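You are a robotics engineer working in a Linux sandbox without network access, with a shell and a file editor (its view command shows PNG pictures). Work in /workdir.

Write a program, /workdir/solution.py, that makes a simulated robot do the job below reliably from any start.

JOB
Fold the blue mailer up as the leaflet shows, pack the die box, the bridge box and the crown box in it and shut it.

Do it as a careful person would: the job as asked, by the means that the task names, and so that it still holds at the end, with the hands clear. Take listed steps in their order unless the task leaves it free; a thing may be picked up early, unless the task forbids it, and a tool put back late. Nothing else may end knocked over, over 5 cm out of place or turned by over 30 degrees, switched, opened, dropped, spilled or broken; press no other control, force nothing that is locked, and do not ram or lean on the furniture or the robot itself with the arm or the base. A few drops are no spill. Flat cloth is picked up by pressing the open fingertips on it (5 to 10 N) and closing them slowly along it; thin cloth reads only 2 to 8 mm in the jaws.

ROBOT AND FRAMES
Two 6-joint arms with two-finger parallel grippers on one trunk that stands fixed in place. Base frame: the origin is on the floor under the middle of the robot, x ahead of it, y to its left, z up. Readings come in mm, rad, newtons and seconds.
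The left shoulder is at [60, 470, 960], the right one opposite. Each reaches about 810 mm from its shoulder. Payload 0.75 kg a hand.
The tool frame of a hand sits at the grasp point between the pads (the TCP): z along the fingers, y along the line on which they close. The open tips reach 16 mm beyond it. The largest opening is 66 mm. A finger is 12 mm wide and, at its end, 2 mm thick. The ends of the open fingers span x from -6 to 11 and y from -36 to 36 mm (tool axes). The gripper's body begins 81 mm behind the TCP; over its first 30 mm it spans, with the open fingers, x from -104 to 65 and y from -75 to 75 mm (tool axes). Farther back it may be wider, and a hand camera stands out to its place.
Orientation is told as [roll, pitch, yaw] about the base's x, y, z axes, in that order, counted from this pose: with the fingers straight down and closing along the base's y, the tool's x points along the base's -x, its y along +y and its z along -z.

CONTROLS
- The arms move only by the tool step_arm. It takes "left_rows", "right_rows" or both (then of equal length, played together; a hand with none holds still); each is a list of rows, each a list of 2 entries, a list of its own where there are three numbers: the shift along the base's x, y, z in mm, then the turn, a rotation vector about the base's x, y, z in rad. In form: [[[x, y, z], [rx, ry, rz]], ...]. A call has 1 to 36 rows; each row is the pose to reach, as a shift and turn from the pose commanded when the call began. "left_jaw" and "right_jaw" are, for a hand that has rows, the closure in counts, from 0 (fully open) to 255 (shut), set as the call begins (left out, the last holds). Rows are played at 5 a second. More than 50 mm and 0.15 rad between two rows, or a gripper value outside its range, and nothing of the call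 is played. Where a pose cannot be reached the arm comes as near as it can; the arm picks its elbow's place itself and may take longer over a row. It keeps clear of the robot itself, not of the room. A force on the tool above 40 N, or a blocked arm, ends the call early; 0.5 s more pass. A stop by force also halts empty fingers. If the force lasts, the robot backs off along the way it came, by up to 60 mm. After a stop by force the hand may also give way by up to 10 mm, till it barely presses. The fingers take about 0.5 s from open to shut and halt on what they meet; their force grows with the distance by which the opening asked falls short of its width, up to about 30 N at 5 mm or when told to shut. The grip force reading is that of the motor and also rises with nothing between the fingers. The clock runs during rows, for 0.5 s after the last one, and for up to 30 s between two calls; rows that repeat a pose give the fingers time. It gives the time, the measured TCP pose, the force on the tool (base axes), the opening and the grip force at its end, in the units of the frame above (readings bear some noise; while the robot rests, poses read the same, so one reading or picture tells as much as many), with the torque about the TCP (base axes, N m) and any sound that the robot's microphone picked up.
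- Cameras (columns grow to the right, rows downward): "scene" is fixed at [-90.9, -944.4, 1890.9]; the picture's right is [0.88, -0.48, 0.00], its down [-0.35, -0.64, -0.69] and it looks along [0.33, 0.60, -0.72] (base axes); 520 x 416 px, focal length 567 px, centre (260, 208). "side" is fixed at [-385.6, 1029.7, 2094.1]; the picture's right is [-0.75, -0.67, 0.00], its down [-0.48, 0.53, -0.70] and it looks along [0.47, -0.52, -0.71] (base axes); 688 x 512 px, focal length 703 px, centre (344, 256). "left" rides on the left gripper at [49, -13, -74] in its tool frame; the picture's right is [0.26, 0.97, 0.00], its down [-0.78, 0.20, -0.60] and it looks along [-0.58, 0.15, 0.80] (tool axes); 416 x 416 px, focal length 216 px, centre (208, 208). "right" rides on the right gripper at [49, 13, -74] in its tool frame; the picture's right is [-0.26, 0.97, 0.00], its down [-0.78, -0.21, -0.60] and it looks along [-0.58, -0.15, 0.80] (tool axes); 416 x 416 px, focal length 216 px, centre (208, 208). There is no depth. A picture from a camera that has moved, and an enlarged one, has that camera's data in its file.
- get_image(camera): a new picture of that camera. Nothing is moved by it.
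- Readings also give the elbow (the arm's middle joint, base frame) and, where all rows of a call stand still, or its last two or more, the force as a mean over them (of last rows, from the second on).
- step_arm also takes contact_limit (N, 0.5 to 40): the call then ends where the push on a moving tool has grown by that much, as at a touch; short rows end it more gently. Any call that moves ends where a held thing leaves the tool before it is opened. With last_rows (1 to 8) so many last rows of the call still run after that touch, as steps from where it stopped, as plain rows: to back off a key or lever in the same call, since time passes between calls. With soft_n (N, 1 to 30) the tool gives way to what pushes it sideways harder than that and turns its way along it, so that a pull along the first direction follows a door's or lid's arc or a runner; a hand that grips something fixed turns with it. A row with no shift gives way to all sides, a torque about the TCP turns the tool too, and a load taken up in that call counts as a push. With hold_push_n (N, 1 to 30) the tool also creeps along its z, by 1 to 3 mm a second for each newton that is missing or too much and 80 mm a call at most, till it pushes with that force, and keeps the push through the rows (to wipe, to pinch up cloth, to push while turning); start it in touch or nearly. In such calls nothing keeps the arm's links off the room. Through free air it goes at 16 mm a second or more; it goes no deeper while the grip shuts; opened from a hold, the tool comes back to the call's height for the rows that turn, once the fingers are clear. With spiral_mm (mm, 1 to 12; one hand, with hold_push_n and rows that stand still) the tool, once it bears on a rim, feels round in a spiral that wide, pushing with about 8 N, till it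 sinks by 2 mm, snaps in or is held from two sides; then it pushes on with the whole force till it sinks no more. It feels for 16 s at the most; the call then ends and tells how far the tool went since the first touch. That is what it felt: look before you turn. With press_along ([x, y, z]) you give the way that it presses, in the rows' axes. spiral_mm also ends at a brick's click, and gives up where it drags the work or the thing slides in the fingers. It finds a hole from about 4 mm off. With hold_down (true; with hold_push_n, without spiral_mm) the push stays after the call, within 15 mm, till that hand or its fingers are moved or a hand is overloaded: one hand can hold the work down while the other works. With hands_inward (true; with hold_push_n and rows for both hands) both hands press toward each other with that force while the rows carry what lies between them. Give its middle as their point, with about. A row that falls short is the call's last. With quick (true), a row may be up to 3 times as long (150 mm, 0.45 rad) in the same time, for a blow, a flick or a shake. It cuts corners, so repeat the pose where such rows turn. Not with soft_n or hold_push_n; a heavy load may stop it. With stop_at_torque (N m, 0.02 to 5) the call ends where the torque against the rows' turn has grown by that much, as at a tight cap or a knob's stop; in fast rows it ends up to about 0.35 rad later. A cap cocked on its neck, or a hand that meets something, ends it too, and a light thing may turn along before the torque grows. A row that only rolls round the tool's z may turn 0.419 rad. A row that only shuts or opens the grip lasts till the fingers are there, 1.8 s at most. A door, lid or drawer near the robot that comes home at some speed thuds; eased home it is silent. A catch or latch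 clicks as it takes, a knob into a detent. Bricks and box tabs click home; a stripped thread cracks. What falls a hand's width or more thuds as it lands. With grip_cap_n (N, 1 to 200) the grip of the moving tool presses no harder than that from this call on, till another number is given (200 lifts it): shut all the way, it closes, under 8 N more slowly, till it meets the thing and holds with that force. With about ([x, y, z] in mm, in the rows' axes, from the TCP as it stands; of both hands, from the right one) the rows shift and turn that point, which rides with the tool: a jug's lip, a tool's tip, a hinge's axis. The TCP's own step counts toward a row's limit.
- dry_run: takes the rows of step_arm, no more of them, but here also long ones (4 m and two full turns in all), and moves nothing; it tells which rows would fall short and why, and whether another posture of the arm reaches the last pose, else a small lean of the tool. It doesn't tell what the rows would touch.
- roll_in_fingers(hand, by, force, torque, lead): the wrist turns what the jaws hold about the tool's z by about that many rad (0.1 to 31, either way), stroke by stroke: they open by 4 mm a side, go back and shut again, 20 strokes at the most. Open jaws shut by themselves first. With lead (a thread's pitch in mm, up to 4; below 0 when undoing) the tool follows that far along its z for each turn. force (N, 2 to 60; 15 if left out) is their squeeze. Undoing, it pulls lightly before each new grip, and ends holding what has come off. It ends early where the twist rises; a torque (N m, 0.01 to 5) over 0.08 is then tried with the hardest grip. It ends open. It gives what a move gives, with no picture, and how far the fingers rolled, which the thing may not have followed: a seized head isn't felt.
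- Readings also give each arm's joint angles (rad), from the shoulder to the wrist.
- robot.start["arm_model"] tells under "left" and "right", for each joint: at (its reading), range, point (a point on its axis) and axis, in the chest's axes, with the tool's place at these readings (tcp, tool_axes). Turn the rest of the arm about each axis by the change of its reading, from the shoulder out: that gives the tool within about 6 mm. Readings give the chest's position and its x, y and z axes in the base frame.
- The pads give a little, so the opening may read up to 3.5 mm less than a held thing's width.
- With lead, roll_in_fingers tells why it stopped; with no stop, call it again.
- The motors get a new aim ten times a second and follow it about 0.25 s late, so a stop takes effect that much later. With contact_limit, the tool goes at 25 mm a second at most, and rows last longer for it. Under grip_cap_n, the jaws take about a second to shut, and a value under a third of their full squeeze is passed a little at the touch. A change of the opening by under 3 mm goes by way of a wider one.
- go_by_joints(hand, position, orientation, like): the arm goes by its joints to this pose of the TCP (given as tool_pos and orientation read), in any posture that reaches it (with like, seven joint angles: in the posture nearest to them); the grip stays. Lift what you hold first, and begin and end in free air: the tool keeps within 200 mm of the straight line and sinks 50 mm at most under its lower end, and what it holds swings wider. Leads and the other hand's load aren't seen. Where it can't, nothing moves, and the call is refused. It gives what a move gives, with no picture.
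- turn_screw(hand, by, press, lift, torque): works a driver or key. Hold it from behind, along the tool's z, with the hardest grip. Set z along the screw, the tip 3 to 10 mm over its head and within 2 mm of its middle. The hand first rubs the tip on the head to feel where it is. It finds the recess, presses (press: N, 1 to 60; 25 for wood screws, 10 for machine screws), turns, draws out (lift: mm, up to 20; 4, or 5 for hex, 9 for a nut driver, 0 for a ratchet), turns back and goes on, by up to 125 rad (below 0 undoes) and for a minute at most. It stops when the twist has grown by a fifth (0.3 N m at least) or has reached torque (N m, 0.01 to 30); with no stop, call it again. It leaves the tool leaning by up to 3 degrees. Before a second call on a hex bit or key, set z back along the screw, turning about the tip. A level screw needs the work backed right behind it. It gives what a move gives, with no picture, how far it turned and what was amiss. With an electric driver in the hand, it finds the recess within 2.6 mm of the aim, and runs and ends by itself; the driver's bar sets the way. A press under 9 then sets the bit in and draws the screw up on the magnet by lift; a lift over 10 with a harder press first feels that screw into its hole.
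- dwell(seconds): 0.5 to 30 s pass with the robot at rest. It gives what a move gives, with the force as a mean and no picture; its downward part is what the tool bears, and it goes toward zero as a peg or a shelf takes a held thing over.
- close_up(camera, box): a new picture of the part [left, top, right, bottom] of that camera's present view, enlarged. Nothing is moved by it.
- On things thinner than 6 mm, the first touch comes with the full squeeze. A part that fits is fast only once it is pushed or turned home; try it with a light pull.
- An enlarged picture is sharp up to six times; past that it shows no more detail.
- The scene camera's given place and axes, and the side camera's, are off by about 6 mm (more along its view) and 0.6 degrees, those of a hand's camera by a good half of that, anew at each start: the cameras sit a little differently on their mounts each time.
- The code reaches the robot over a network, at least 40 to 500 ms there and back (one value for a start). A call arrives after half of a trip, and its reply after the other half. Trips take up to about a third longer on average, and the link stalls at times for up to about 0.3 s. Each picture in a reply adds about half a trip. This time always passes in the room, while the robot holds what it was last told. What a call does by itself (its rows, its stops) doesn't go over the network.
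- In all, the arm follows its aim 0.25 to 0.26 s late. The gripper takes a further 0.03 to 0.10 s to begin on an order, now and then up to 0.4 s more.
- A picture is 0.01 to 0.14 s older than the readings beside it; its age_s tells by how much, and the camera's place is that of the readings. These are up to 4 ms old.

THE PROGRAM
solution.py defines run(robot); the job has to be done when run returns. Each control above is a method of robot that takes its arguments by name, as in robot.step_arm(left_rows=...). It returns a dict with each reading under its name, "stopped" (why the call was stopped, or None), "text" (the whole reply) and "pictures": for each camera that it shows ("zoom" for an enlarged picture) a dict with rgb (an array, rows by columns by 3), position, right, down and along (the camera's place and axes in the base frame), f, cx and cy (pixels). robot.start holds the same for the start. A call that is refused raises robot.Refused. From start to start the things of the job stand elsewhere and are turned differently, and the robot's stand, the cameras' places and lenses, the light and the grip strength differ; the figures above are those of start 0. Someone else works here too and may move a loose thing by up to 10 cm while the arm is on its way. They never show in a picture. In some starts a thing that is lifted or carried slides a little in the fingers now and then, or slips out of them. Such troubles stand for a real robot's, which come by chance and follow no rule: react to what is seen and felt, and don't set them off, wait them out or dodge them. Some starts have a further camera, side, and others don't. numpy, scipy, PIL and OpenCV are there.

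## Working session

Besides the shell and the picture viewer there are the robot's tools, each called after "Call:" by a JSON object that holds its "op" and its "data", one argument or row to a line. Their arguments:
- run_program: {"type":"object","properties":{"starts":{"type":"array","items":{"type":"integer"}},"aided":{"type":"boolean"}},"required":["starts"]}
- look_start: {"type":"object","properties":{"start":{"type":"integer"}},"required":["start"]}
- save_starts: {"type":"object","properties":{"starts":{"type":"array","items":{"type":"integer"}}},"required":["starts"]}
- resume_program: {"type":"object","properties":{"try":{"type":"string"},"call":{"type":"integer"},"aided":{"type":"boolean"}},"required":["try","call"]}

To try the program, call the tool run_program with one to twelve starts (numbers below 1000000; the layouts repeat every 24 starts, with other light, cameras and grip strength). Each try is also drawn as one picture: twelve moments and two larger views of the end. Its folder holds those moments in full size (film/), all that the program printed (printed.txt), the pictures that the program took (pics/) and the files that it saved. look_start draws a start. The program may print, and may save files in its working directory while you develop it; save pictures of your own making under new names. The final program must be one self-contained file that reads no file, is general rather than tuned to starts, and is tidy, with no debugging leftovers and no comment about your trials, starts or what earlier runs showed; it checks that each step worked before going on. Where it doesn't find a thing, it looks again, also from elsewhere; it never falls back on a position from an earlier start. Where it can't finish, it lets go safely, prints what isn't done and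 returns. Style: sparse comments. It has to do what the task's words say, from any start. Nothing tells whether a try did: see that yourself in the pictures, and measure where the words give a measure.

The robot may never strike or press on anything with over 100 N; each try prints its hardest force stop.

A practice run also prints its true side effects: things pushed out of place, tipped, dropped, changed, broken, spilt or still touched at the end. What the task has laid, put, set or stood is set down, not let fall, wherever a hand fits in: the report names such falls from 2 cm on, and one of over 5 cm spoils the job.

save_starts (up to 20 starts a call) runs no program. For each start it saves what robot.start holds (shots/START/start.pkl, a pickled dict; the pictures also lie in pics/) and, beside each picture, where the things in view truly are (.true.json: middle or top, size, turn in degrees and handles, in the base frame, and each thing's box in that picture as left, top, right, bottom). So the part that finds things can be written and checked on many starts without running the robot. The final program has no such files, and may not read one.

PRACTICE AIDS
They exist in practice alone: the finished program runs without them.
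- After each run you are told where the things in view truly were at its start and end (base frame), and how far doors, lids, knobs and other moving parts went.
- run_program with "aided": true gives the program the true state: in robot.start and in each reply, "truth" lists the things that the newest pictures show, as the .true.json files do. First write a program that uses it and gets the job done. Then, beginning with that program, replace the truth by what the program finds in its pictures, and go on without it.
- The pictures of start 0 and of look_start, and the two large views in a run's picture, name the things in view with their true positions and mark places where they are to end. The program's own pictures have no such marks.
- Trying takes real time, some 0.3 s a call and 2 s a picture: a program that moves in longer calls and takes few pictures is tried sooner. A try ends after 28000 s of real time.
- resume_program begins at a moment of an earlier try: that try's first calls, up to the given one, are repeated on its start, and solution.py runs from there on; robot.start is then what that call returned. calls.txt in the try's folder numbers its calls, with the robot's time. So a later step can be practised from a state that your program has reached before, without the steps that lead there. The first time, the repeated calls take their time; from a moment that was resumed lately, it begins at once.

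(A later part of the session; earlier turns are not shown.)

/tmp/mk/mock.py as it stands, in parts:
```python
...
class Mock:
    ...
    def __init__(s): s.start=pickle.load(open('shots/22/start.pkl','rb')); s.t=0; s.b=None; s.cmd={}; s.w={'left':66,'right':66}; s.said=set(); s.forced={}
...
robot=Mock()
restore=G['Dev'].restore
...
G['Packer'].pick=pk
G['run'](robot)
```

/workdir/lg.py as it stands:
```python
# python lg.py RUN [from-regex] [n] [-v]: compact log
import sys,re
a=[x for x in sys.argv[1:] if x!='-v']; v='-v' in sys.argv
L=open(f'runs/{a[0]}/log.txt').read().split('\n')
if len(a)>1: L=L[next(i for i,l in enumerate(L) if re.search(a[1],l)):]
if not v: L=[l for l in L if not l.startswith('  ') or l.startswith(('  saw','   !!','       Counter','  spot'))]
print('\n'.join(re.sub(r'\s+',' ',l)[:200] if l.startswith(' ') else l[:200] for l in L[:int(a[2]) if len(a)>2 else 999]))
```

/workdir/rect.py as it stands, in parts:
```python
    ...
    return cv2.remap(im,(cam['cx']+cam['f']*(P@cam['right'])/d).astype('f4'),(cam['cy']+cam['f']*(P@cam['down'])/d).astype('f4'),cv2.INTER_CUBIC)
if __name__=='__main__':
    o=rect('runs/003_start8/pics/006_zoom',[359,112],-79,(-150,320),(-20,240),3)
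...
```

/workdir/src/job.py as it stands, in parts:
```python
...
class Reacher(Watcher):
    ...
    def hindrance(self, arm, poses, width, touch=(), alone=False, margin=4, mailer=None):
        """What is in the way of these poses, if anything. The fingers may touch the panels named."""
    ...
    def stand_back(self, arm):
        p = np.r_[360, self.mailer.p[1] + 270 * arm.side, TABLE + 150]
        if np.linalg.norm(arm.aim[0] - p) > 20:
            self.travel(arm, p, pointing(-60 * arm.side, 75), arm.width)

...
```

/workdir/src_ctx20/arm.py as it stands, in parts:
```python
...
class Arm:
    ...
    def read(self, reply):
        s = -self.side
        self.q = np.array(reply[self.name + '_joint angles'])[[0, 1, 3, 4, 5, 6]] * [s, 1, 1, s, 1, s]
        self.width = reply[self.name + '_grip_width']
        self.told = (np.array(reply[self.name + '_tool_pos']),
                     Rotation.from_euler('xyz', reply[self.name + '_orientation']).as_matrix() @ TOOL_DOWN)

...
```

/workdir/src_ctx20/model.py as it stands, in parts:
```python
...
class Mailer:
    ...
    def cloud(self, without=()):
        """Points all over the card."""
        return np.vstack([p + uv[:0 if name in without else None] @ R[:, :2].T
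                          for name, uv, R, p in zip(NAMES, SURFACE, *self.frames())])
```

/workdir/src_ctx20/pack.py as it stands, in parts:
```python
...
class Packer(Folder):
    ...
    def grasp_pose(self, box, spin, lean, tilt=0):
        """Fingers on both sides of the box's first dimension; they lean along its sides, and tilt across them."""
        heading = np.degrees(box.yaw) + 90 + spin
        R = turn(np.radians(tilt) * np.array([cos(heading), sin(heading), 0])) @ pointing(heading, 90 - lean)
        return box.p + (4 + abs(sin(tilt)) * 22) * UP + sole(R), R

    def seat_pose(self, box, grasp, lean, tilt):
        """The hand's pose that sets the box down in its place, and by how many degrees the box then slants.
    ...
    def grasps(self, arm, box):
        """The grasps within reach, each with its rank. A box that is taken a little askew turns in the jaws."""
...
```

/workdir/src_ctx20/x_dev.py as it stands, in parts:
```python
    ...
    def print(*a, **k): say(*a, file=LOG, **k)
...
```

```bash
cd /workdir && cat src/pack.py; python lg.py 118_start43 'bounds' 26 -v | cut -c1-150; grep -B1 -A3 "^ *push " runs/118_start43/log.txt | grep "push [rl]\|spot board" | tail -12; python lg.py 118_start43 'pack the die' 40 | cut -c1-150
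```

```text
# ---------------------------------------------------------------- packing
# Staggered, so that the fingers round one box miss the others, and clear of where the wings and the tuck flap go.
SEATS = {'die box': (19, 33), 'bridge box': (-26, -30), 'crown box': (24, -28)}


class Packer(Folder):
    def inside(self, p):
        u, v, _ = np.abs(self.mailer.local(p))
        return u < HALF_U and v < HALF_V

    def floor(self, name, p):
        """The point under p on which this block would stand."""
        board = self.blocks.get('board')
        if name == 'board':
            height = 0
        elif self.inside(p):
            height = CARD
        else:
            height = KINDS['board'][0][2] * (not board or board.gap(p[None]) < 0)
        return np.r_[p[:2], TABLE + height]

    def notice(self, name, views, near, radius):
        block = spot(name, views, self.floor(name, near), radius)
        if block and block.p[2] != self.floor(name, block.p)[2]:
            block = spot(name, views, self.floor(name, block.p), 12) or block
        if block:
            before = self.blocks.get(name, block).yaw
            alike = np.pi / 2 if block.size[0] == block.size[1] else np.pi
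            self.blocks[name] = Block(name, block.p, before + (block.yaw - before + alike / 2) % alike - alike / 2)
            self.spotted(self.blocks[name])
            return self.blocks[name]

    def sights(self, centre):
        """Pictures of a part of the table: from the fixed cameras, then from the right hand, from place after place."""
        yield [self.fixed_view(name, centre, 260) for name in self.trusted]
        arm = self.right
        for turned, (x, y) in itertools.product((0, 45), ((0, 0), (100, 0), (-100, 0), (0, 110), (0, -110))):
            target = centre + [x, y, 0]
            pose = self.viewpoint(arm, pointing(bearing(target - arm.shoulder) + turned, 80), target, 300, PAST_FINGERS)
            if not self.hindrance(arm, [pose], OPEN, margin=20):
                self.travel(arm, *pose, OPEN)
                yield [self.hand_view(arm)]

    def find(self, name, near, radius=330):
        for views in self.sights(near):
            if self.notice(name, views, near, radius):
                return self.blocks[name]
        raise Trouble(f'the {name} was not found')

    def grasp_pose(self, box, spin, lean, tilt=0):
        """Fingers on both sides of the box's first dimension; they lean along its sides, and tilt across them."""
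        heading = np.degrees(box.yaw) + 90 + spin
        R = turn(np.radians(tilt) * np.array([cos(heading), sin(heading), 0])) @ pointing(heading, 90 - lean)
        return box.p + (4 + abs(sin(tilt)) * 22) * UP + sole(R), R

    def seat_pose(self, box, grasp, lean, tilt):
        """The hand's pose that sets the box down in its place, and by how many degrees the box then slants.

        The hand leans away from the lid, and tilts away from the nearer side."""
        m, (u, v) = self.mailer, SEATS[box.name]
        R = turn(np.radians(tilt) * np.sign(v) * m.R[:, 0]) @ pointing(np.degrees(m.yaw) + 180, 90 + lean)
        p0, R0 = self.grasp_pose(box, *grasp[:2])
        axes = R @ R0.T @ box.R
        foot = m.at(u, v, CARD / 2) + np.abs(axes[2, :2]) @ box.size[:2] / 2 * UP
        return foot + R @ R0.T @ (p0 - box.p), R, np.degrees(np.arccos(min(1, axes[2, 2])))

    def grasps(self, arm, box):
        """The grasps within reach, each with its rank. A box that is taken a little askew turns in the jaws."""
        spins = (0, 90, 180, 270) if box.size[0] == box.size[1] else (0, 180)
        for spin, skew, lean in itertools.product(spins, (0, 12, -12), range(-36, 41, 4)):
            for tilt in (0, 4, -4, 8, -8):
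                p, R = self.grasp_pose(box, spin + skew, lean, tilt)
                if arm.room([(p, R), (p - 50 * R[:, 2], R), (p + 30 * UP, R)]) > 0.02:
                    yield 1.5 * abs(tilt) + 0.15 * abs(lean) + abs(skew) + arm.swing(R), (spin + skew, lean, tilt)
                    break

    def handling(self, arm, box):
        """The clear grasp and the clear way to set the box down that slant it least."""
        @functools.cache
        def can_take(grasp):
            return not self.hindrance(arm, [self.grasp_pose(box, *grasp)], OPEN, [box.name, 'board'], margin=2)

        def can_set(grasp, seat, margin):
            p, R, _ = self.seat_pose(box, grasp, *seat)
            return not self.hindrance(arm, [(p + k * UP, R) for k in (0, 35, 75)], box.size[0] + 7, BOXES, margin=margin)

        grasps = list(self.grasps(arm, box))
        for margin in 3.5, 1.5:
            seats = [seat for seat in itertools.product(range(0, 33, 4), (3, 8, 12, 15)) if can_set((0, -seat[0]), seat, margin)]
            pairs = [(rank + self.seat_pose(box, grasp, *seat)[2], grasp, seat) for rank, grasp in grasps for seat in seats]
            for _, grasp, seat in sorted(pairs):
                if can_take(grasp) and can_set(grasp, seat, margin - 1):
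                    return grasp, seat
        raise NoWay(f'the {box.name} is out of reach')

    def pick(self, arm, name):
        box, seen = self.blocks[name], True
        for _ in range(5):
            grasp, seat = self.handling(arm, box)
            p, R = self.grasp_pose(box, *grasp)
            self.travel(arm, p - 50 * R[:, 2], R, OPEN, 50)
            self.settle(arm, within=2)
            aimed, searched, seen = box, not seen, self.notice(name, [self.hand_view(arm)], box.p, 130)
            if searched and not seen:
                break
            box = seen or self.find(name, box.p)
            if seen and np.abs(box.top - aimed.top).max() < 12:
                break
        else:
            raise Trouble(f'the {name} kept moving')
        p, R = self.grasp_pose(box, *grasp)
        print('   grasp', grasp, 'seat', seat, 'slant', round(self.seat_pose(box, grasp, *seat)[2]))
        self.move({arm: [(p - 26 * R[:, 2], R)]}, speed=70)
        self.settle(arm)
        self.move({arm: [(p, R)]}, speed=50)
        self.grip(arm, 0)
        self.glimpse('gripped', arm)
        if abs(arm.width - box.size[0] + 1) > 4:
            self.grip(arm, OPEN)
            raise Trouble(f'the grasp missed the {name}')
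        del self.blocks[name]
        arm.load = (np.vstack([box.top, box.top - box.size[2] * UP]) - p) @ R
        return box, grasp, seat

    def stow(self, arm, box, grasp, seat):
        """Carries the held box round the front of the lid and lowers it into its place."""
        self.move({arm: [self.over(arm, *arm.aim, 45)]}, speed=70)
        p, R, _ = self.seat_pose(box, grasp, *seat)
        self.travel(arm, self.mailer.at(-35, -180, p[2] - TABLE + 45), R, arm.width, 45)
        self.travel(arm, p + 84 * UP, R, arm.width, p[2] - TABLE + 75)
        self.look(None, shift=4)
        aimed, (p, R, _) = p, self.seat_pose(box, grasp, *seat)
        if np.linalg.norm(p - aimed) > 15:
            raise Trouble('the mailer has moved')
        self.move({arm: [(p + 78 * UP, R), (p + 55 * UP, R)]}, speed=70)
        self.settle(arm, within=1.5)
        self.move({arm: [(p + 8 * UP, R), (p - UP, R, -2 * UP)]}, speed=45)
        self.glimpse('set', arm)

    def pack(self, arm, name):
        """Puts a box into the mailer, or back where it stood, and looks where it has got to."""
        if name not in self.blocks:
            self.find(name, self.mailer.at(0, -150, 0))
        self.stand_back(self.other(arm))
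        box, grasp, seat = self.pick(arm, name)
        moved = None
        try:
            self.stow(arm, box, grasp, seat)
        except Trouble as trouble:
            print(f'the {name} was not packed: {trouble}')
            moved = {}
            if arm.width > box.size[0] - 6 and arm.p[2] > TABLE + 35:
                self.travel(arm, *self.grasp_pose(box, *grasp), arm.width, 45)
        finally:
            arm.load = None
        self.grip(arm, box.size[0] + 7)
        p, R = arm.aim
        self.move({arm: [(p + 6 * UP, R), self.over(arm, p, R, 88)]}, speed=70)
        self.grip(arm, OPEN)
        if not self.notice(name, [self.hand_view(arm)], p, 70):
            self.find(name, p)
        return moved
 bounds 238.0 -166.0
 saw z0 #32 t48 [339.2 313. ] 24.5 e[2.2 3. 0.5] 0.5 0.87
push the board aside
 push #44 at[ -83.5 -291.7 1.1] e[-10.3 -2.5 1.7] F[-7. 5. 10.] w0.1 [434.0, -66.0, 742.0] -114.0
 push #49 at[-121.8 -316.6 1.2] e[-26.3 -12.7 1.8] F[ 0. -4. -0.] w0.1 [425.0, -94.0, 742.0] -103.0
 push #54 at[-123.9 -322.4 1.4] e[-6.1 -3.9 2. ] F[ 1. -16. -1.] w0.1 [426.0, -98.0, 742.0] -102.0
 push left (42.5+80j) (-80+0j) from [448.6 -41.7] 58.0 expect [433.1 -85.8] 81.0
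 spot board [431.5 -93.4 740. ] 78 e[5.5 4.6] -0 z742.0 tilt0
 resync left [0.3 1.1 0.1 0.1]
 saw z1 #66 t92 [339.1 312.7] 24.5 e[2.1 2.7 0.5] 0.5 0.87
push the board aside
 push #77 at[-176.1 -375.8 0. ] e[ 3.1 -0.7 0.6] F[1. 1. 2.] w0.0 [459.0, -107.0, 742.0] -99.0
 push #79 at[-159.1 -396.4 -0.6] e[ 0.3 1.2 -0.1] F[-11. -2. 5.] w0.0 [482.0, -112.0, 742.0] -97.0
 push #81 at[-138.9 -420.4 -0.7] e[ 0.6 -0.2 -0.1] F[-10. -2. 4.] w0.0 [510.0, -119.0, 742.0] -94.0
 push #83 at[-118. -445.2 -0.5] e[ 1.7 -2.5 0.1] F[-12. -1. 3.] w0.0 [538.0, -124.0, 742.0] -90.0
 push right (-24+120j) (-25-117j) from [431.5 -93.4] 78.0 expect [ 535.5 -104. ] 96.0
 spot board [ 542.2 -118.4 740. ] 90 e[4.2 5.6] -0 z742.0 tilt0
 saw z2 #94 t128 [339.2 312.8] 24.5 e[2.2 2.8 0.5] 0.5 0.86
push the board aside
 resync right [0.3 1.2 0.3 0.2]
 push #104 at[ -97.1 -448. -0.3] e[ 0.6 -1.7 0.2] F[-12. -3. 3.] w0.0 [559.0, -121.0, 742.0] -91.0
 push #106 at[ -75.9 -448.4 -0.7] e[ 1.8 -1.9 -0.1] F[-14. -2. 3.] w0.0 [579.0, -117.0, 742.0] -91.0
 push right (-24+120j) (16-37j) from [ 542.2 -118.4] 90.0 expect [ 579.8 -108.2] 87.0
 spot board [ 583.1 -111.5 740. ] 89 e[4.1 5.5] -0 z742.0 tilt0
 saw z3 #117 t158 [339.1 312.5] 24.5 e[2.1 2.5 0.5] 0.5 0.87
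push the board aside
   push right (-42.5+100j) (39+8j) from [625.3 -70.2] 76.0 expect [628.  -52.7] 64.0
  spot board [629.3 -49.5 740. ] 67  
   push left (42.5+40j) (-18+8j) from [629.3 -49.5] 67.0 expect [619.3 -61.1] 72.0
  spot board [623.6 -62.9 740. ] 70  
   push right (-42.5+100j) (39+8j) from [623.6 -62.9] 70.0 expect [628.2 -45.7] 58.0
  spot board [631.3 -47.3 740. ] 63  
   push left (42.5+80j) (-39+8j) from [631.3 -47.3] 63.0 expect [620.2 -66.1] 74.0
  spot board [621.7 -72.7 740. ] 73  
   push right (42.5+60j) (-49+10j) from [621.7 -72.7] 73.0 expect [ 610.  -103.9] 87.0
  spot board [ 615.7 -105.7  740. ] 85  
   push right (-42.5+0j) (37+16j) from [ 615.7 -105.7] 85.0 expect [605.3 -68.3] 81.0
  spot board [608.2 -65.3 740. ] 81  
pack the die box
 spot die box [ 660.9 -117.9 745. ] 99 e[1.9 4.1] -0 z755.0 tilt0
 saw z31 #546 t907 [364.8 61.4] 9.1 e[3.8 4.4 0.5] 0.1 0.59
 spot die box [379.8 98.2 743. ] 100 local[20.6 34. ] e[4.8 5.2] 0 z753.0 tilt0
pack the bridge box
 spot bridge box [ 577.2 -122.6 745. ] 93 e[3.2 2.4] 1 z754.0 tilt0
 saw z32 #567 t936 [364.8 61.3] 9.2 e[3.8 4.3 0.5] 0.2 0.64
 spot bridge box [342.8 28.1 743. ] 98 local[-27. -29.3] e[2.8 4.1] 0 z752.0 tilt0
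pack the crown box
 spot crown box [ 497.6 -126. 745. ] 85 e[2.6 3. ] 0 z754.0 tilt0
 saw z33 #595 t986 [364.8 61.1] 9.1 e[3.8 4.1 0.5] 0.1 0.59
 spot crown box [391.8 37.4 743. ] 10 local[ 22.9 -27.7] e[2.8 4.4] 1 z752.0 tilt0
bring the mailer into place for the lid
 saw z34 #617 t1019 [363.8 126.9] 4.4 e[4.8 2.9 0.5] 0.4 0.60
steady the mailer from the left
 saw z35 #627 t1036 [360.2 131. ] 4.5 e[ 3.2 4. -0.5] 0.5 0.59
fold the tuck flap
 saw z36 #642 t1069 [362.7 132. ] 5.5 e[ 3.7 4. -0.5] 0.5 0.56 tu=47
fold the right wing
 saw z37 #653 t1090 [364.1 133.8] 6.6 e[ 3.1 3.8 -0.5] 0.6 0.55 rw=90
let go of the mailer
 saw z38 #662 t1107 [361. 127.4] 2.9 e[4. 2.4 0.5] -0.1 0.60
steady the mailer from the right
 saw z39 #672 t1122 [364.2 129. ] 4.5 e[4.2 2. 0.5] 0.5 0.56
fold the left wing
 saw z40 #683 t1143 [366.9 128.4] 3.0 e[3.9 3.4 0.5] 0.0 0.53 lw=91(93)
let go of the mailer
 saw z41 #692 t1159 [361.7 125.9] 6.7 e[4.7 3.9 0.5] 0.7 0.52
shut the lid
 saw z42 #733 t1208 [360.7 123.3] 6.3 e[3.7 3.3 0.5] 0.3 0.61 li=97 tu=80 rt=85(89)
press the lid home
 saw z43 #743 t1222 [360.3 123.7] 6.2 e[4.3 2.7 0.5] 0.2 0.61 rt=85(89)
push the board back
 spot board [ 607. -120.4 740. ] 87 e[1. 1.6] -0 z742.0 tilt0
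 saw z44 #762 t1249 [360.3 123.9] 6.2 e[4.3 2.9 0.5] 0.2 0.58 rt=85(89)
push the board back
 spot board [ 624.6 -116.5 740. ] 83 e[1.6 2.5] -0 z742.0 tilt0
 saw z45 #780 t1277 [360.4 123.7] 6.2 e[4.4 2.7 0.5] 0.2 0.59 rt=85(89)
push the board back
 spot board [625.8 -92.1 740. ] 73 
```

View /workdir/runs/118_start43/film.png

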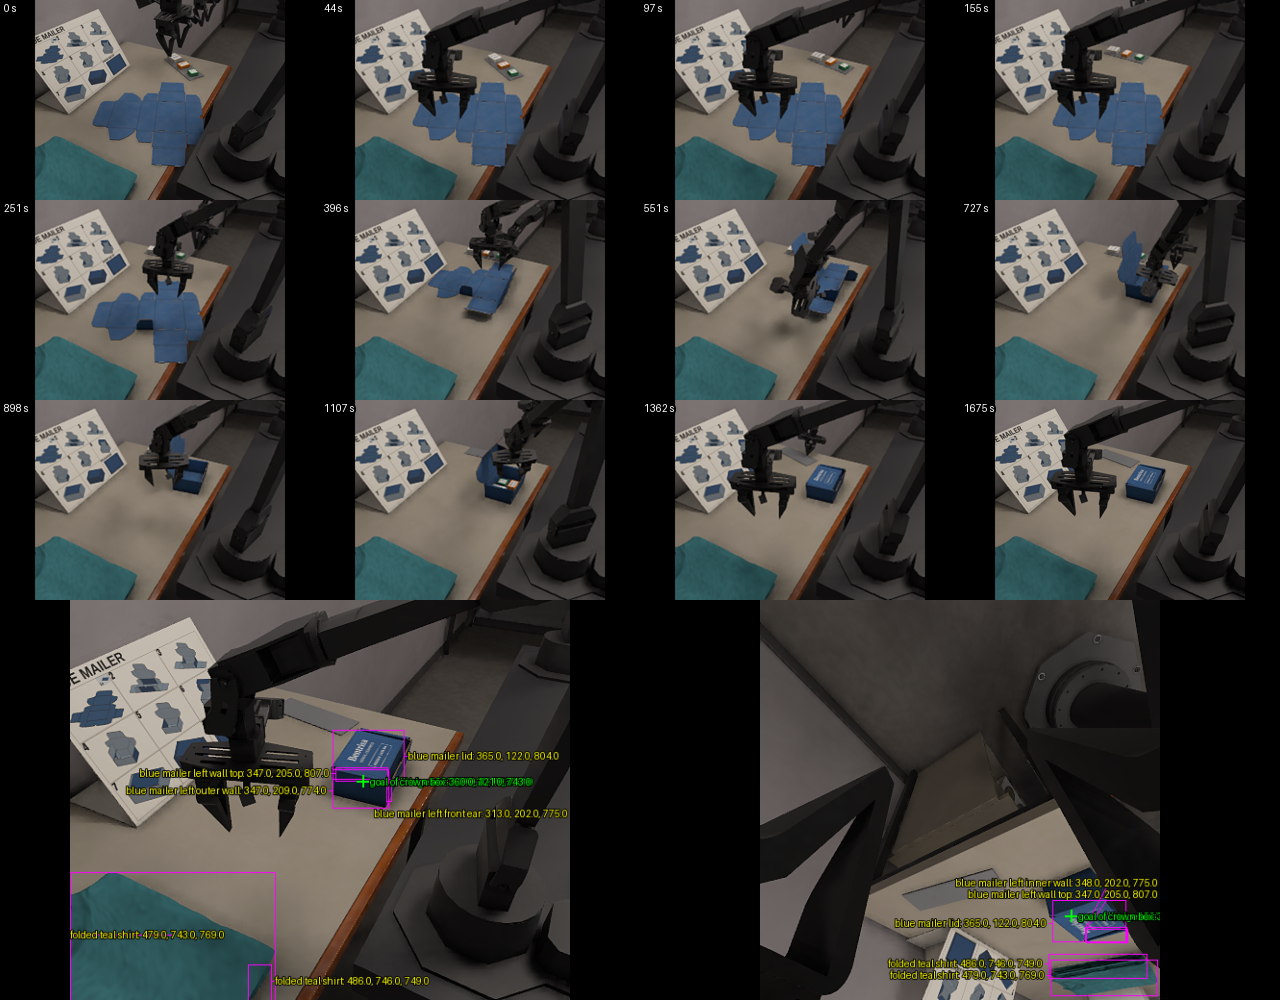

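```bash
cd /workdir && for r in runs/11[678]_*; do awk -v r=$(basename $r) '/spot .* box/{s=$2" "$4" "$5" "$6" "$7" "$8} /^ *grasp \(/{g=$0} /gripped/{match($0,/ w[0-9.]+/); w=substr($0,RSTART,RLENGTH); if (g !~ /\((0|90|180|270), -?[0-9]+, 0\)/ || g ~ /, -?(3[0-9]|40), /) print r,s,g,w}' $r/log.txt; done | sed -E 's/ +/ /g; s/_start/ /' | cut -c1-120; grep -h "could not\|not packed" runs/118_start{54,30,26,39,48,43,53,41}/log.txt; grep -h -B1 '!!' runs/118_start{27,39}/log.txt | grep -v click | cut -c1-170 | head -20
```

```text
116 43 die [633.9 -36.9 745. ] 130 grasp (180, 40, -4) seat (16, 12) slant 57 w49.3
116 43 die [633.7 -38.5 745. ] 130 grasp (180, 40, 0) seat (16, 12) slant 57 w48.8
116 43 die [636.7 -39.7 745. ] 129 grasp (180, 40, 0) seat (16, 12) slant 57 w49.0
116 43 die [638.1 -41.5 745. ] 129 grasp (180, 40, 0) seat (16, 12) slant 57 w48.8
116 43 die [639.6 -41.7 745. ] 129 grasp (180, 40, 0) seat (16, 12) slant 57 w48.7
116 43 die [639.7 -44.5 745. ] 130 grasp (168, 40, 8) seat (16, 12) slant 57 w51.1
116 51 die [632.7 -43.3 745. ] 131 grasp (0, -36, -4) seat (28, 12) slant 14 w49.2
117 43 die [ 652.1 -116.7 745. ] grasp (0, -32, 0) seat (28, 12) slant 13 w49.1
117 45 crown [628.6 -52.7 745. ] -53 grasp (168, -36, 0) seat (32, 8) slant 9 w40.8
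117 48 die [637.5 -56.7 745. ] 140 grasp (0, -36, 4) seat (28, 12) slant 14 w49.5
118 43 die [ 660.9 -117.9 745. ] grasp (0, -36, 0) seat (28, 12) slant 14 w48.8
118 48 die [632.8 -53.9 745. ] 136 grasp (0, -36, 0) seat (28, 12) slant 14 w48.8
118 51 die [648. -69. 745.] 122 e[ grasp (-12, -36, 0) seat (28, 12) slant 14 w53.5
118 53 die [ 622.8 -121.1 745. ] grasp (0, -32, 0) seat (28, 12) slant 13 w48.9
118 54 bridge [ 592.6 -165.4 745. ] grasp (180, 4, 4) seat (0, 8) slant 9 w55.6
could not fold the right back ear: the hands cannot get at the ('back_ear', -1)
could not fold the right back ear: the hands cannot get at the ('back_ear', -1)
the die box was not packed: the mailer has moved
could not pack the bridge box: the bridge box is out of reach
could not pack the bridge box: the bridge box is out of reach
could not fold the left back ear: a move was cut short: stopped in row 16 (left hand): the arm was blocked (hand on something outside); the commanded pose is now the measured one
could not raise the front wall: a move was cut short: stopped in row 1 (left hand): the force on the tool passed its limit at 40 N (the readings are from after the stop); the commanded pose is now the measured one
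    raise Trouble(f'could not {name}')
<run_path>.Trouble: could not push the board back
could not raise the front wall: a move was cut short: stopped in row 10 (left hand): the held thing left the tool; the commanded pose is now the measured one
  shut #199 at[-89.8  22.1   3.5] e[ 1.9 -2.9  3. ] F[-4.  5. 28.] w62.9 [426.0, 159.0, 742.0]  0.2
   !! 200 stopped in row 3 (left hand): the force on the tool passed its limit at 40  [array([-3.,  3.,  2.]), array([1., 1., 0.])] []
--
  shut #214 at[-88.7  24.8   3.4] e[ 2.9 -0.2  3. ] F[-3.  7. 31.] w63.9 [428.0, 159.0, 742.0]  0.3
   !! 215 stopped in row 3 (left hand): the force on the tool passed its limit at 40  [array([-3.,  4., -0.]), array([-0.,  0.,  1.])] []
--
  half #243 at[-78.9  26.5  12.8] e[9.5 1.5 0.1] F[-16.   6.  29.] w62.6 [419.0, 148.0, 741.0]  17.6
   !! 244 stopped in row 10 (left hand): the held thing left the tool; the commanded  [array([ 8., -4.,  1.]), array([-0.,  0., -0.])] []
--
     excess 0.0 0
   !! 184 stopped in row 1 (left hand): the force on the tool passed its limit at 40  [array([-1.,  0.,  1.]), array([-0.,  0., -0.])] []
--
  roll #371 at[-8.6 80.8 12.2] e[-2.6 -4.   0.6] F[-1. -4.  4.] w30.4 [354.0, 111.0, 741.0]  89.0 89.8 74.5
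   !! 375 stopped in row 2 (left hand): the held thing left the tool; the commanded p [array([ 0., -0., -0.]), array([-3., -2.,  1.])] []
--
     left z[0.17, 0.0, -0.98]>[0.17, 0.0, -0.98] x[-0.  1.  0.] other at[ 58.5 -69.4  34.5] z[-0.0, 0.88, -0.47] x[-0.1 -0.5 -0.9] gap 105
--
     right z[0.17, 0.0, -0.98]>[0.17, 0.0, -0.98] x[-0.  1.  0.] other at[-63.9  54.7  44.4] z[0.05, -0.34, -0.94] x[-0.  -0.9  0.3] gap 48
```

```bash
cd /workdir && for s in 30 26 54; do echo == $s; python lg.py 118_start$s 'shut the lid' 70 -v | grep -v "left z\|settled" | sed -n '1,/press the lid/p' | cut -c1-130; done; grep -h pinned runs/118_start{48,43,39,53,41}/log.txt | sed -E 's/ +/ /g'
```

```text
== 30
shut the lid
 pinned #816 at[ -2.6 -83.1 66.1] e[-2.6 0.4 0.2] F[ 2. -2. 22.] w0.1 [358.0, 123.0, 743.0] -0.9 83.7
 in #819 at[ 88.3 12.6 207.2] e[ 2.8 2.6 -2.3] F[12. -8. 1.] w66.2 [358.0, 122.0, 742.0] -0.1 44.5 83.8
 in #821 at[ 69.1 13.2 197. ] e[3.5 3.2 0.9] F[11. -7. 2.] w66.1 [357.0, 122.0, 742.0] 7.5 54.8 83.8
 in #823 at[ 50. 15.2 188.3] e[17.4 5.2 10.6] F[15. -7. 5.] w65.1 [356.0, 122.0, 741.0] 14.0 63.6 83.9
 free #825 at[ 99.6 10.5 215.9] e[-0.8 0.5 -0.7] F[-10. 8. -3.] w65.8 [356.0, 122.0, 742.0] 1.4 45.4
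 guesses [1197, 1353, 645]
 saw z49 #831 t1340 [357.9 123.1] 7.4 e[1.9 2.1 0.5] -0.6 0.61
shut the lid
 pinned #836 at[ 1.1 -85.7 66.5] e[ 1.1 -2.2 0.7] F[ 4. 1. 23.] w0.1 [356.0, 121.0, 744.0] 1.4 84.0
 in #839 at[ 81.2 11.6 207.4] e[ 2.2 1.6 -1. ] F[12. -9. 1.] w65.7 [356.0, 121.0, 743.0] 2.4 45.5 84.0
 in #841 at[ 63.4 12.9 196.5] e[3.1 2.9 1.8] F[10. -7. 3.] w65.8 [356.0, 121.0, 743.0] 8.4 58.7 84.0
 in #843 at[ 37. 13.6 179. ] e[4.5 3.6 1.3] F[10. -7. 1.] w65.7 [355.0, 121.0, 742.0] 19.5 71.0 84.1
 in #845 at[ 13.5 11.8 161.6] e[2.5 1.8 2.2] F[ 8. -6. 2.] w65.8 [355.0, 121.0, 742.0] 32.0 73.9 84.1
 in #849 at[ -5.4 9.6 137.3] e[-1.9 -0.4 0.4] F[1. 0. 7.] w65.8 [355.0, 120.0, 742.0] 45.4 78.3 84.1
 in #852 at[-10.5 10.3 114.3] e[-1.2 0.3 1.8] F[-0. -1. 6.] w65.8 [355.0, 120.0, 741.0] 54.8 90.9 None
 in #855 at[ -7.1 9.6 100.1] e[ 1.5 -0.4 2.4] F[-1. -2. 5.] w65.8 [355.0, 120.0, 741.0] 61.1 106.3 None
 in #859 at[-11.5 11. 86.1] e[ 2.1 1. -0.5] F[ 2. -8. -2.] w65.8 [355.0, 120.0, 741.0] 71.2 107.1 None
 in #861 at[-15. 11. 77.7] e[ 3.6 1. -0.4] F[-0. -3. 5.] w65.8 [356.0, 120.0, 741.0] 78.1 105.2 None
 in #863 at[-25.6 13.4 67.5] e[-0.6 3.4 -2.1] F[-4. 7. 4.] w65.8 [356.0, 120.0, 741.0] 98.3 80.4 None
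 free #865 at[-73.7 11.6 217.4] e[ 1.3 1.6 -2.3] F[ 0. 1. -5.] w65.8 [355.0, 120.0, 741.0] 98.2 80.5
 guesses [1253, 1151, 944]
 saw z50 #871 t1388 [357. 121.3] 7.3 e[1. 1.3 0.5] -0.7 0.50 li=97 tu=95(80) rt=85(90)
press the lid home
== 26
shut the lid
 pinned #628 at[ -0.7 -83.4 65.6] e[-0.7 0.1 -0.3] F[ 5. 2. 23.] w0.0 [355.0, 122.0, 743.0] -0.9 83.7
 in #631 at[ 86.7 12.4 208.1] e[ 1.8 2.4 -1.4] F[10. -8. 1.] w65.9 [355.0, 122.0, 743.0] -0.1 45.2 83.9
 in #633 at[ 68. 12.8 196.4] e[2.9 2.8 0. ] F[10. -7. 2.] w65.8 [355.0, 122.0, 742.0] 7.3 56.1 83.9
 in #635 at[ 50.3 16.9 187.9] e[18.8 6.9 10. ] F[15. -5. 7.] w64.8 [354.0, 121.0, 741.0] 13.4 63.0 84.0
 free #637 at[ 99. 11.5 215.7] e[-0.7 1.5 -0.9] F[-10. 8. -3.] w66.0 [353.0, 121.0, 742.0] 1.4 46.5
 guesses [1107, 1224, 601]
 saw z40 #643 t1049 [357.6 119.1] 8.4 e[ 4.6 -0.9 0.5] -0.6 0.63
shut the lid
 pinned #647 at[ 0.6 -83.2 66. ] e[0.6 0.3 0.2] F[ 2. -1. 23.] w0.0 [353.0, 120.0, 743.0] 1.3 84.1
 in #650 at[ 74.2 12.3 206.4] e[ 1.4 2.3 -1.3] F[10. -8. 1.] w65.9 [353.0, 119.0, 742.0] 3.3 47.4 84.1
 in #652 at[ 57.3 12. 194.5] e[2.4 2. 0.2] F[10. -8. 1.] w65.9 [353.0, 119.0, 742.0] 8.3 61.7 84.1
 in #654 at[ 33.6 12.3 179.6] e[3.9 2.3 1.6] F[ 9. -6. 1.] w65.8 [353.0, 119.0, 742.0] 18.8 70.6 84.1
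 in #656 at[ 9.6 11.9 160.7] e[1.4 1.9 1. ] F[ 8. -7. 1.] w66.1 [353.0, 119.0, 742.0] 31.7 73.4 84.2
 in #660 at[ -7.6 10.1 137.3] e[-1.2 0.1 0.1] F[ 1. -0. 5.] w66.1 [352.0, 119.0, 741.0] 43.5 78.6 84.2
 in #663 at[-12.1 10. 113.5] e[ 0.1 -0. 0.7] F[-2. -1. 6.] w66.1 [352.0, 119.0, 741.0] 52.5 91.6 None
 in #666 at[ -8.9 9.4 100.6] e[ 2.6 -0.6 2.6] F[-0. -2. 5.] w66.1 [352.0, 119.0, 741.0] 58.4 104.7 None
 in #670 at[-13.4 10.9 86.8] e[ 3.1 0.9 -0.1] F[ 3. -8. -1.] w66.1 [352.0, 119.0, 741.0] 68.2 105.3 None
 in #672 at[-17.4 11.5 79. ] e[4.1 1.5 0.5] F[-0. -3. 5.] w66.1 [353.0, 119.0, 741.0] 74.8 102.5 None
 forced abort
 free #674 at[ 86.7 9.7 214.9] e[-0.1 -0.3 -1.3] F[-10. 8. -3.] w66.1 [353.0, 119.0, 741.0] 34.7 60.1
 guesses [1294, 1301, 959]
 saw z41 #680 t1094 [355.6 119.3] 7.8 e[ 3.6 -0.7 0.5] -0.2 0.54 fr=84 li=37 tu=58
open the lid again
 pinned #686 at[ -0.1 -83.7 66.7] e[-0.1 -0.2 0.9] F[ 1. -1. 23.] w0.0 [352.0, 119.0, 743.0] 34.7 84.1
 tuck #692 at[147.2 56.7 167.2] e[-1.8 -1.3 -0.7] F[-9. 2. 4.] w1.7 [352.0, 119.0, 742.0] 30.3 -38.9 84.1
 saw z42 #702 t1140 [355.8 118.1] 7.2 e[ 3.8 -0.9 0.5] 0.2 0.63 li=3(-2) tu=45
shut the lid
 pinned #708 at[ 1.1 -86.8 66.3] e[ 1.1 -3.3 0.4] F[ 1. -2. 25.] w0.0 [352.0, 119.0, 745.0] -2.0 84.1
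 in #711 at[ 74. 10.6 207.1] e[ 1.3 0.6 -1.2] F[10. -9. 0.] w65.4 [351.0, 119.0, 744.0] 1.9 55.2 84.1
 in #713 at[ 56. 10.4 193.4] e[ 2.1 0.4 -0.3] F[ 9. -8. 1.] w65.4 [351.0, 119.0, 744.0] 8.0 70.0 84.1
 in #715 at[ 31.7 10.4 178.2] e[1.3 0.4 0.3] F[ 8. -6. -0.] w65.4 [351.0, 118.0, 744.0] 19.0 75.9 84.1
 in #717 at[ 9.8 11.2 159.3] e[ 1. 1.2 -0.4] F[ 7. -7. 1.] w65.4 [351.0, 118.0, 744.0] 31.7 79.6 84.1
 in #720 at[ -6.7 10.4 137.9] e[-1.1 0.4 0.8] F[2. 1. 5.] w65.4 [351.0, 118.0, 743.0] 42.9 82.6 84.1
 in #723 at[ -8.7 11.9 112.2] e[ 2.8 1.9 -0.6] F[ 0. -1. 5.] w65.7 [351.0, 118.0, 742.0] 48.6 99.6 None
 in #727 at[-6.8 10.3 99. ] e[4. 0.3 1. ] F[ 1. -0. 4.] w65.8 [351.0, 118.0, 742.0] 54.4 109.1 None
 in #733 at[-14.9 10.3 87.2] e[0.8 0.3 0.3] F[ 3. -8. -2.] w65.8 [351.0, 118.0, 741.0] 65.0 104.4 None
 in #735 at[-18.5 11.5 79. ] e[2.2 1.5 0.6] F[ 1. -3. 6.] w65.8 [351.0, 118.0, 741.0] 70.5 103.2 None
 in #737 at[-26.4 11.7 67.6] e[-1.3 1.7 -2.1] F[-3. 5. 4.] w65.8 [351.0, 118.0, 741.0] 97.7 80.9 None
 free #739 at[-74.3 10.6 217.7] e[ 0.7 0.6 -1.9] F[ 0. 0. -5.] w65.4 [351.0, 118.0, 742.0] 97.7 80.9
 guesses [1333, 1122, 941]
 saw z43 #745 t1188 [354.4 115.9] 6.7 e[ 3.4 -1.1 0.5] -0.3 0.63 li=96 tu=80 rt=85(90)
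press the lid home
== 54
shut the lid
 resync right [1. 0. 1. 0.]
 pinned #851 at[ -1.6 -84.5 64.9] e[-1.6 -1. -1. ] F[ 3. 0. 23.] w0.1 [360.0, 123.0, 745.0] -1.1 83.6
 in #854 at[ 91. 12.6 207.8] e[ 3.3 2.6 -2. ] F[12. -9. 1.] w66.2 [359.0, 122.0, 744.0] -0.3 43.4 83.9
 in #856 at[ 71.6 13.1 197.5] e[ 3.7 3.1 -0. ] F[12. -7. 2.] w66.1 [359.0, 122.0, 743.0] 7.5 53.7 83.9
 in #858 at[ 48.9 18.8 188.2] e[18.8 8.8 10.2] F[15. -4. 5.] w64.8 [355.0, 121.0, 741.0] 14.7 60.3 84.1
 free #860 at[101.8 12. 215.2] e[-1. 2. -1.3] F[-11. 7. -3.] w66.2 [355.0, 121.0, 742.0] 1.4 45.2
 guesses [1346, 1536, 793]
 saw z57 #866 t1435 [356.7 122.2] 8.1 e[1.7 3.2 0.5] -0.9 0.58
shut the lid
 pinned #871 at[ 1.4 -86.8 66. ] e[ 1.4 -3.3 0.1] F[ 1. -1. 23.] w0.1 [355.0, 119.0, 745.0] 1.3 84.2
 in #874 at[ 80.2 11.2 207.4] e[ 1.5 1.2 -1.6] F[11. -8. 1.] w66.1 [355.0, 118.0, 744.0] 3.1 45.4 84.2
 in #876 at[ 63.4 12.5 196.2] e[3.6 2.5 0.4] F[11. -7. 1.] w66.1 [354.0, 118.0, 743.0] 8.7 59.5 84.2
 in #878 at[ 34.7 14.3 179.9] e[5.2 4.3 1.8] F[ 9. -7. 1.] w66.1 [353.0, 117.0, 742.0] 20.8 67.3 84.3
 in #880 at[ 10.5 12.5 160. ] e[2.6 2.5 0.3] F[ 9. -7. 2.] w66.2 [353.0, 117.0, 742.0] 33.3 72.2 84.3
 in #884 at[ -8.8 9.7 137.1] e[-2.2 -0.3 -0.1] F[2. 1. 6.] w66.2 [353.0, 117.0, 741.0] 46.0 73.9 84.3
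 in #887 at[-13.9 9.6 114. ] e[-1.4 -0.4 1.2] F[ 0. -1. 6.] w66.2 [353.0, 117.0, 741.0] 55.1 86.5 None
 in #890 at[-10.3 9.5 99.4] e[ 1.4 -0.5 1.4] F[-1. -1. 6.] w66.2 [353.0, 117.0, 741.0] 61.0 101.7 None
 in #893 at[-13.7 9.7 88.9] e[ 3. -0.3 2. ] F[ 3. -9. -2.] w66.2 [353.0, 117.0, 741.0] 69.5 103.8 None
 in #895 at[-17. 10.7 80.1] e[4.8 0.7 1.6] F[-1. -2. 5.] w66.2 [353.0, 117.0, 741.0] 76.2 102.8 None
 in #897 at[-25. 12.7 68.5] e[ 0. 2.7 -1.2] F[-4. 7. 5.] w66.2 [353.0, 117.0, 741.0] 98.1 80.6 None
 free #899 at[-73.9 10.5 218.3] e[ 1.1 0.5 -1.4] F[ 0. 2. -6.] w66.2 [353.0, 117.0, 741.0] 98.0 80.7
 guesses [1286, 1081, 892]
 saw z58 #905 t1485 [355.2 119. ] 8.0 e[1.2 2. 0.5] -1.0 0.52 li=96 tu=81 rt=85(91)
press the lid home
 pinned #717 at[ 0.3 -84.4 68. ] e[ 0.3 -0.9 2.2] F[ 2. -2. 23.] w0.0 [360.0, 119.0, 743.0] -1.1 83.6
 pinned #699 at[ 1.2 -84.7 67.3] e[ 1.2 -1.2 1.4] F[ 6. 2. 24.] w0.0 [357.0, 122.0, 743.0] -1.1 83.7
 pinned #704 at[ -1.5 -83. 67.4] e[-1.5 0.5 1.5] F[ 7. 3. 24.] w0.0 [357.0, 124.0, 742.0] -0.8 83.7
 pinned #630 at[ -0.1 -84.3 67.4] e[-0.1 -0.8 1.6] F[ 2. -2. 24.] w0.0 [360.0, 131.0, 744.0] -0.8 83.7
 pinned #657 at[ 1.6 -86.4 67.7] e[ 1.6 -2.9 1.8] F[ 5. 2. 23.] w0.2 [365.0, 132.0, 744.0] -1.1 83.7
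```

```bash
cd /workdir && python lg.py 118_start54 'fold the right back ear' 16 -v | cut -c1-220;  python lg.py 118_start54 'pack the die' 32 -v | cut -c1-170; grep -n -B8 -A3 "drop = " src/vision.py; grep -n "self.blue" src/vision.py
```

```text
fold the right back ear
 Counter({'the table': 37, 'q4-': 36, 'q3+': 25, "body ('wing', -1)": 17, 'q5-': 17, 'another thing': 16, 'q3-': 14, 'q5+': 10, "body ('inner', -1)": 1, "finger ('wing', -1)": 1, "body ('front_ear', -
could not fold the right back ear: the hands cannot get at the ('back_ear', -1)
 saw z27 #467 t777 [383.9 114.1] 5.0 e[1.9 1.1 0.5] -1.0 0.68 rfe=-68
make room to fold the right back ear
 saw z28 #472 t783 [387.7 117.6] 5.2 e[1.7 1.6 0.5] -0.8 0.68
fold the right back ear
 Counter({'the table': 37, 'q4-': 36, 'q3+': 23, "body ('wing', -1)": 19, 'q5-': 17, 'another thing': 16, 'q3-': 14, 'q5+': 10, "body ('inner', -1)": 1, "finger ('wing', -1)": 1, "body ('front_ear', -
could not fold the right back ear: the hands cannot get at the ('back_ear', -1)
 saw z29 #476 t787 [388. 117.5] 5.1 e[2. 1.5 0.5] -0.9 0.68
make room to fold the right back ear
 saw z30 #481 t794 [372.8 116.4] 5.3 e[ 1.8 1.4 -0.5] -0.7 0.66
fold the right back ear
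 right z[0.51, 0.72, -0.47]>[0.51, 0.72, -0.47] x[ 0.8 -0.6 0. ] other at[-59.6 55.5 44.4] z[0.05, -0.34, -0.94] x[-0. -0.9 0.3] gap 91
 pushed #486 at[ 51. -48.8 38.9] e[-3. -0.4 -2.1] F[-9. -9. 5.] w0.0 [371.0, 116.0, 742.0] 172.0 -0.4 83.5
 saw z31 #493 t830 [372.6 118.1] 5.7 e[ 1.6 2.1 -0.5] -0.3 0.63 rbe=91
pack the die box
 spot die box [ 516.9 -122. 745. ] 66 e[-2.1 -1. ] -1 z755.0 tilt0
 spot die box [ 517.2 -122.8 745. ] 67 e[-1.8 -1.8] -0 z755.0 tilt0
 grasp (0, -16, 0) seat (16, 12) slant 12
 gripped #602 at[ 124.5 -204.6 9.6] e[2.3 0.2 0.7] F[-8. -5. 3.] w48.5 [361.0, 81.0, 741.0] 
 saw z38 #609 t1011 [363. 73.9] 0.1 e[ 2. -7.1 0.5] 0.1 0.27
 saw z39 #609 t1011 [361.9 82.7] -0.7 e[0.9 1.7 0.5] -0.7 0.61
the die box was not packed: the mailer has moved
 spot die box [ 519.9 -125.1 745. ] 67 e[-0.1 -2.1] -0 z755.0 tilt0
 saw z40 #618 t1030 [362.5 83.5] -0.8 e[1.5 2.5 0.5] -0.8 0.66
bring the mailer to the boxes
 saw z41 #631 t1049 [364.3 60. ] 8.8 e[0.3 3. 0.5] -1.2 0.60
pack the die box
 spot die box [ 517.2 -124. 745. ] 66 e[-2.8 -1. ] -1 z755.0 tilt0
 grasp (0, -16, 0) seat (16, 12) slant 12
 gripped #641 at[ 125.1 -205.3 8.3] e[ 1.9 -0.2 -0.6] F[-11. -7. 3.] w48.7 [364.0, 57.0, 741.0] 
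 saw z42 #648 t1074 [363.8 59.7] 9.0 e[-0.2 2.7 0.5] -1.0 0.51
 set #654 at[20. 31.4 11.2] e[ 1. -0.5 0.3] F[-3. -3. 8.] w48.7 [364.0, 57.0, 741.0] 
 spot die box [379.1 95. 743. ] 100 local[20.7 32.5] e[1.1 2. ] -0 z753.0 tilt0
pack the bridge box
could not pack the bridge box: the bridge box is out of reach
 saw z43 #662 t1092 [364.5 60.3] 8.9 e[0.5 2.3 0.5] -1.1 0.61
make room to pack the bridge box
 saw z44 #675 t1110 [371. 60.5] 9.4 e[0. 2.5 0.5] -0.6 0.61
pack the bridge box
could not pack the bridge box: the bridge box is out of reach
 saw z45 #680 t1118 [371.7 59.9] 9.4 e[0.7 1.9 0.5] -0.6 0.61
make room to pack the bridge box
 saw z46 #694 t1137 [360.8 58.7] 9.1 e[0.8 3.7 0.5] -0.9 0.61
pack the bridge box
 spot bridge box [ 591.2 -164.5 745. ] 59 e[-1.8 -2.5] -1 z754.0 tilt0
 spot bridge box [ 592.6 -165.4 745. ] 59 e[-0.4 -3.4] -1 z754.0 tilt0
95-    return panel[keep], X, px, normal, behind | (crease[keep] > 0)
96-
97-
98-def find_edges(view, px, normal, either, reach):
99-    """Along each normal, the offset in pixels of the likeliest edge of blue card, and its strength."""
100-    steps = np.arange(-reach - 3, reach + 4.0)
101-    line = px[:, None] + normal[:, None] * steps[:, None]
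102-    blue, tint = view.sample(view.blue, line), view.sample(view.tint, line)
103:    drop = (blue[:, 2:-4] - blue[:, 4:-2]) / (np.maximum(blue[:, 1:-5], blue[:, 5:-1]) + 10)
104:    drop = np.where(either[:, None], np.maximum(drop, -0.7 * drop), drop)
105-    dark = view.sample(view.dark, line)
106-    good = (np.maximum(tint[:, :-6], tint[:, 1:-5]) > 0.25) & view.within(line[:, 3:-3], 1)
107-    good &= np.minimum(dark[:, 6:], view.sample(view.dark, line + 5 * normal[:, None])[:, 6:]) < 0.5
18:        self.blue = b - ratio * r
19:        self.tint = self.blue / (b + 8) * np.clip((b - 1.02 * g) / (0.12 * b + 1), 0, 1)
```

```bash
cd /workdir && cat > f4.py <<'EOF'
import sys, itertools, collections
src_=open('mock.py').read().replace("G['run'](robot)\n","").replace("G['run'](robot)","")
exec(src_)
import base64,zlib
def load(p): robot.__init__(); return G['X'].__new__(G['X']).restore(robot,base64.b64encode(zlib.compress(open(p,'rb').read())))
UP=G['UP']
if __name__=='__main__': exec(sys.stdin.read())
EOF
python f4.py <<'EOF'
for st in (662,694):
    b=load(f'runs/118_start54/state_{st}.pkl'); arm=b.right; box=b.blocks['bridge box']
    print({k:(v.p,round(np.degrees(v.yaw))) for k,v in b.blocks.items()}, np.degrees(b.mailer.angle).round())
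    b.stand_back(b.left)
    gs=list(b.grasps(arm,box)); print(collections.Counter((g[0],b.hindrance(arm,[b.grasp_pose(box,*g)],66,[box.name,'board'],margin=2)) for _,g in gs))
    for lean in range(0,33,4):
        out=[]
        for tilt in (3,8,12,15):
            p,R,_=b.seat_pose(box,(0,-lean),lean,tilt); poses=[(p+k*UP,R) for k in (0,35,75)]
            c=b.mailer.cloud(); r=c[c[:,2]>745]
            out.append(f"{b.hindrance(arm,poses,63,G['BOXES'],margin=1.5)} b{min(G['body_gap'](c,*q) for q in poses):.1f} f{min(G['finger_gap'](r,*q,63) for q in poses):.1f}")
        print(lean,out)
EOF
```

```text
{'bridge box': (array([ 584.8, -143.8,  745. ]), 57), 'crown box': (array([ 651.4, -187.7,  745. ]), 51), 'board': (array([ 586.4, -146.8,  740. ]), 57), 'die box': (array([379.1,  95. , 743. ]), 100)} [ 0. 88. 85. -2.  0. 89. 90. -1. 90. 85. 95. 89. 89. -1. 89. 85. 95.]
Counter({(168, None): 11, (12, None): 10, (180, None): 10, (192, None): 9, (-12, 'the card'): 6, (0, 'the card'): 5, (0, None): 5, (-12, None): 5, (180, 'the card'): 1, (192, 'the card'): 1, (168, 'the card'): 1})
0 ['the card b29.5 f0.0', 'the joints b29.5 f6.0', 'the joints b27.4 f4.8', 'the joints b22.9 f3.7']
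4 ['the card b33.7 f0.0', 'the card b28.6 f0.8', 'the joints b24.0 f0.0', 'the joints b20.4 f0.0']
8 ['the card b31.6 f0.0', 'the card b26.4 f0.0', 'the card b21.9 f0.0', 'the joints b18.1 f0.0']
12 ['the card b30.3 f0.0', 'the card b25.2 f0.0', 'the card b20.8 f0.0', 'the card b17.2 f0.0']
16 ['the card b29.4 f0.0', 'the platform b24.4 f0.0', 'the platform b20.1 f0.0', 'the platform b16.6 f0.0']
20 ['the platform b28.8 f0.0', 'the platform b24.0 f0.0', 'the platform b19.7 f0.0', 'the platform b16.3 f0.0']
24 ['the platform b28.5 f0.0', 'the platform b23.8 f0.0', 'the platform b19.7 f0.0', 'the platform b16.3 f0.0']
28 ['the platform b28.5 f0.0', 'the platform b24.0 f0.0', 'the platform b20.0 f0.0', 'the platform b16.8 f0.0']
32 ['the platform b26.4 f0.0', 'the platform b24.5 f0.0', 'the platform b20.7 f0.0', 'the platform b17.6 f0.0']
{'bridge box': (array([ 584.8, -143.8,  745. ]), 57), 'crown box': (array([ 651.4, -187.7,  745. ]), 51), 'board': (array([ 586.4, -146.8,  740. ]), 57), 'die box': (array([379.1,  95. , 743. ]), 100)} [ 0. 87. 84. -1.  0. 90. 90.  0. 89. 85. 95. 89. 89. -1. 89. 85. 95.]
Counter({(168, None): 11, (12, None): 10, (180, None): 10, (192, None): 9, (-12, None): 7, (0, 'the card'): 5, (0, None): 5, (-12, 'the card'): 4, (180, 'the card'): 1, (192, 'the card'): 1, (168, 'the card'): 1})
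0 ['the card b29.7 f0.0', 'None b29.7 f5.6', 'the joints b27.5 f4.9', 'the joints b23.1 f3.8']
4 ['the card b33.7 f0.0', 'the card b28.6 f0.9', 'the joints b24.1 f0.0', 'the joints b20.4 f0.0']
8 ['the card b31.6 f0.0', 'the card b26.4 f0.0', 'the card b21.8 f0.0', 'the joints b18.1 f0.0']
12 ['the card b30.3 f0.0', 'the card b25.2 f0.0', 'the card b20.8 f0.0', 'the platform b17.1 f0.0']
16 ['the platform b29.3 f0.0', 'the platform b24.4 f0.0', 'the platform b20.1 f0.0', 'the platform b16.5 f0.0']
20 ['the platform b28.8 f0.0', 'the platform b23.9 f0.0', 'the platform b19.7 f0.0', 'the platform b16.2 f0.0']
24 ['the platform b28.5 f0.0', 'the platform b23.8 f0.0', 'the platform b19.7 f0.0', 'the platform b16.3 f0.0']
28 ['the platform b28.5 f0.0', 'the platform b24.0 f0.0', 'the platform b20.0 f0.0', 'the platform b16.7 f0.0']
32 ['the platform b26.5 f0.0', 'the platform b24.5 f0.0', 'the platform b20.6 f0.0', 'the platform b17.5 f0.0']
```

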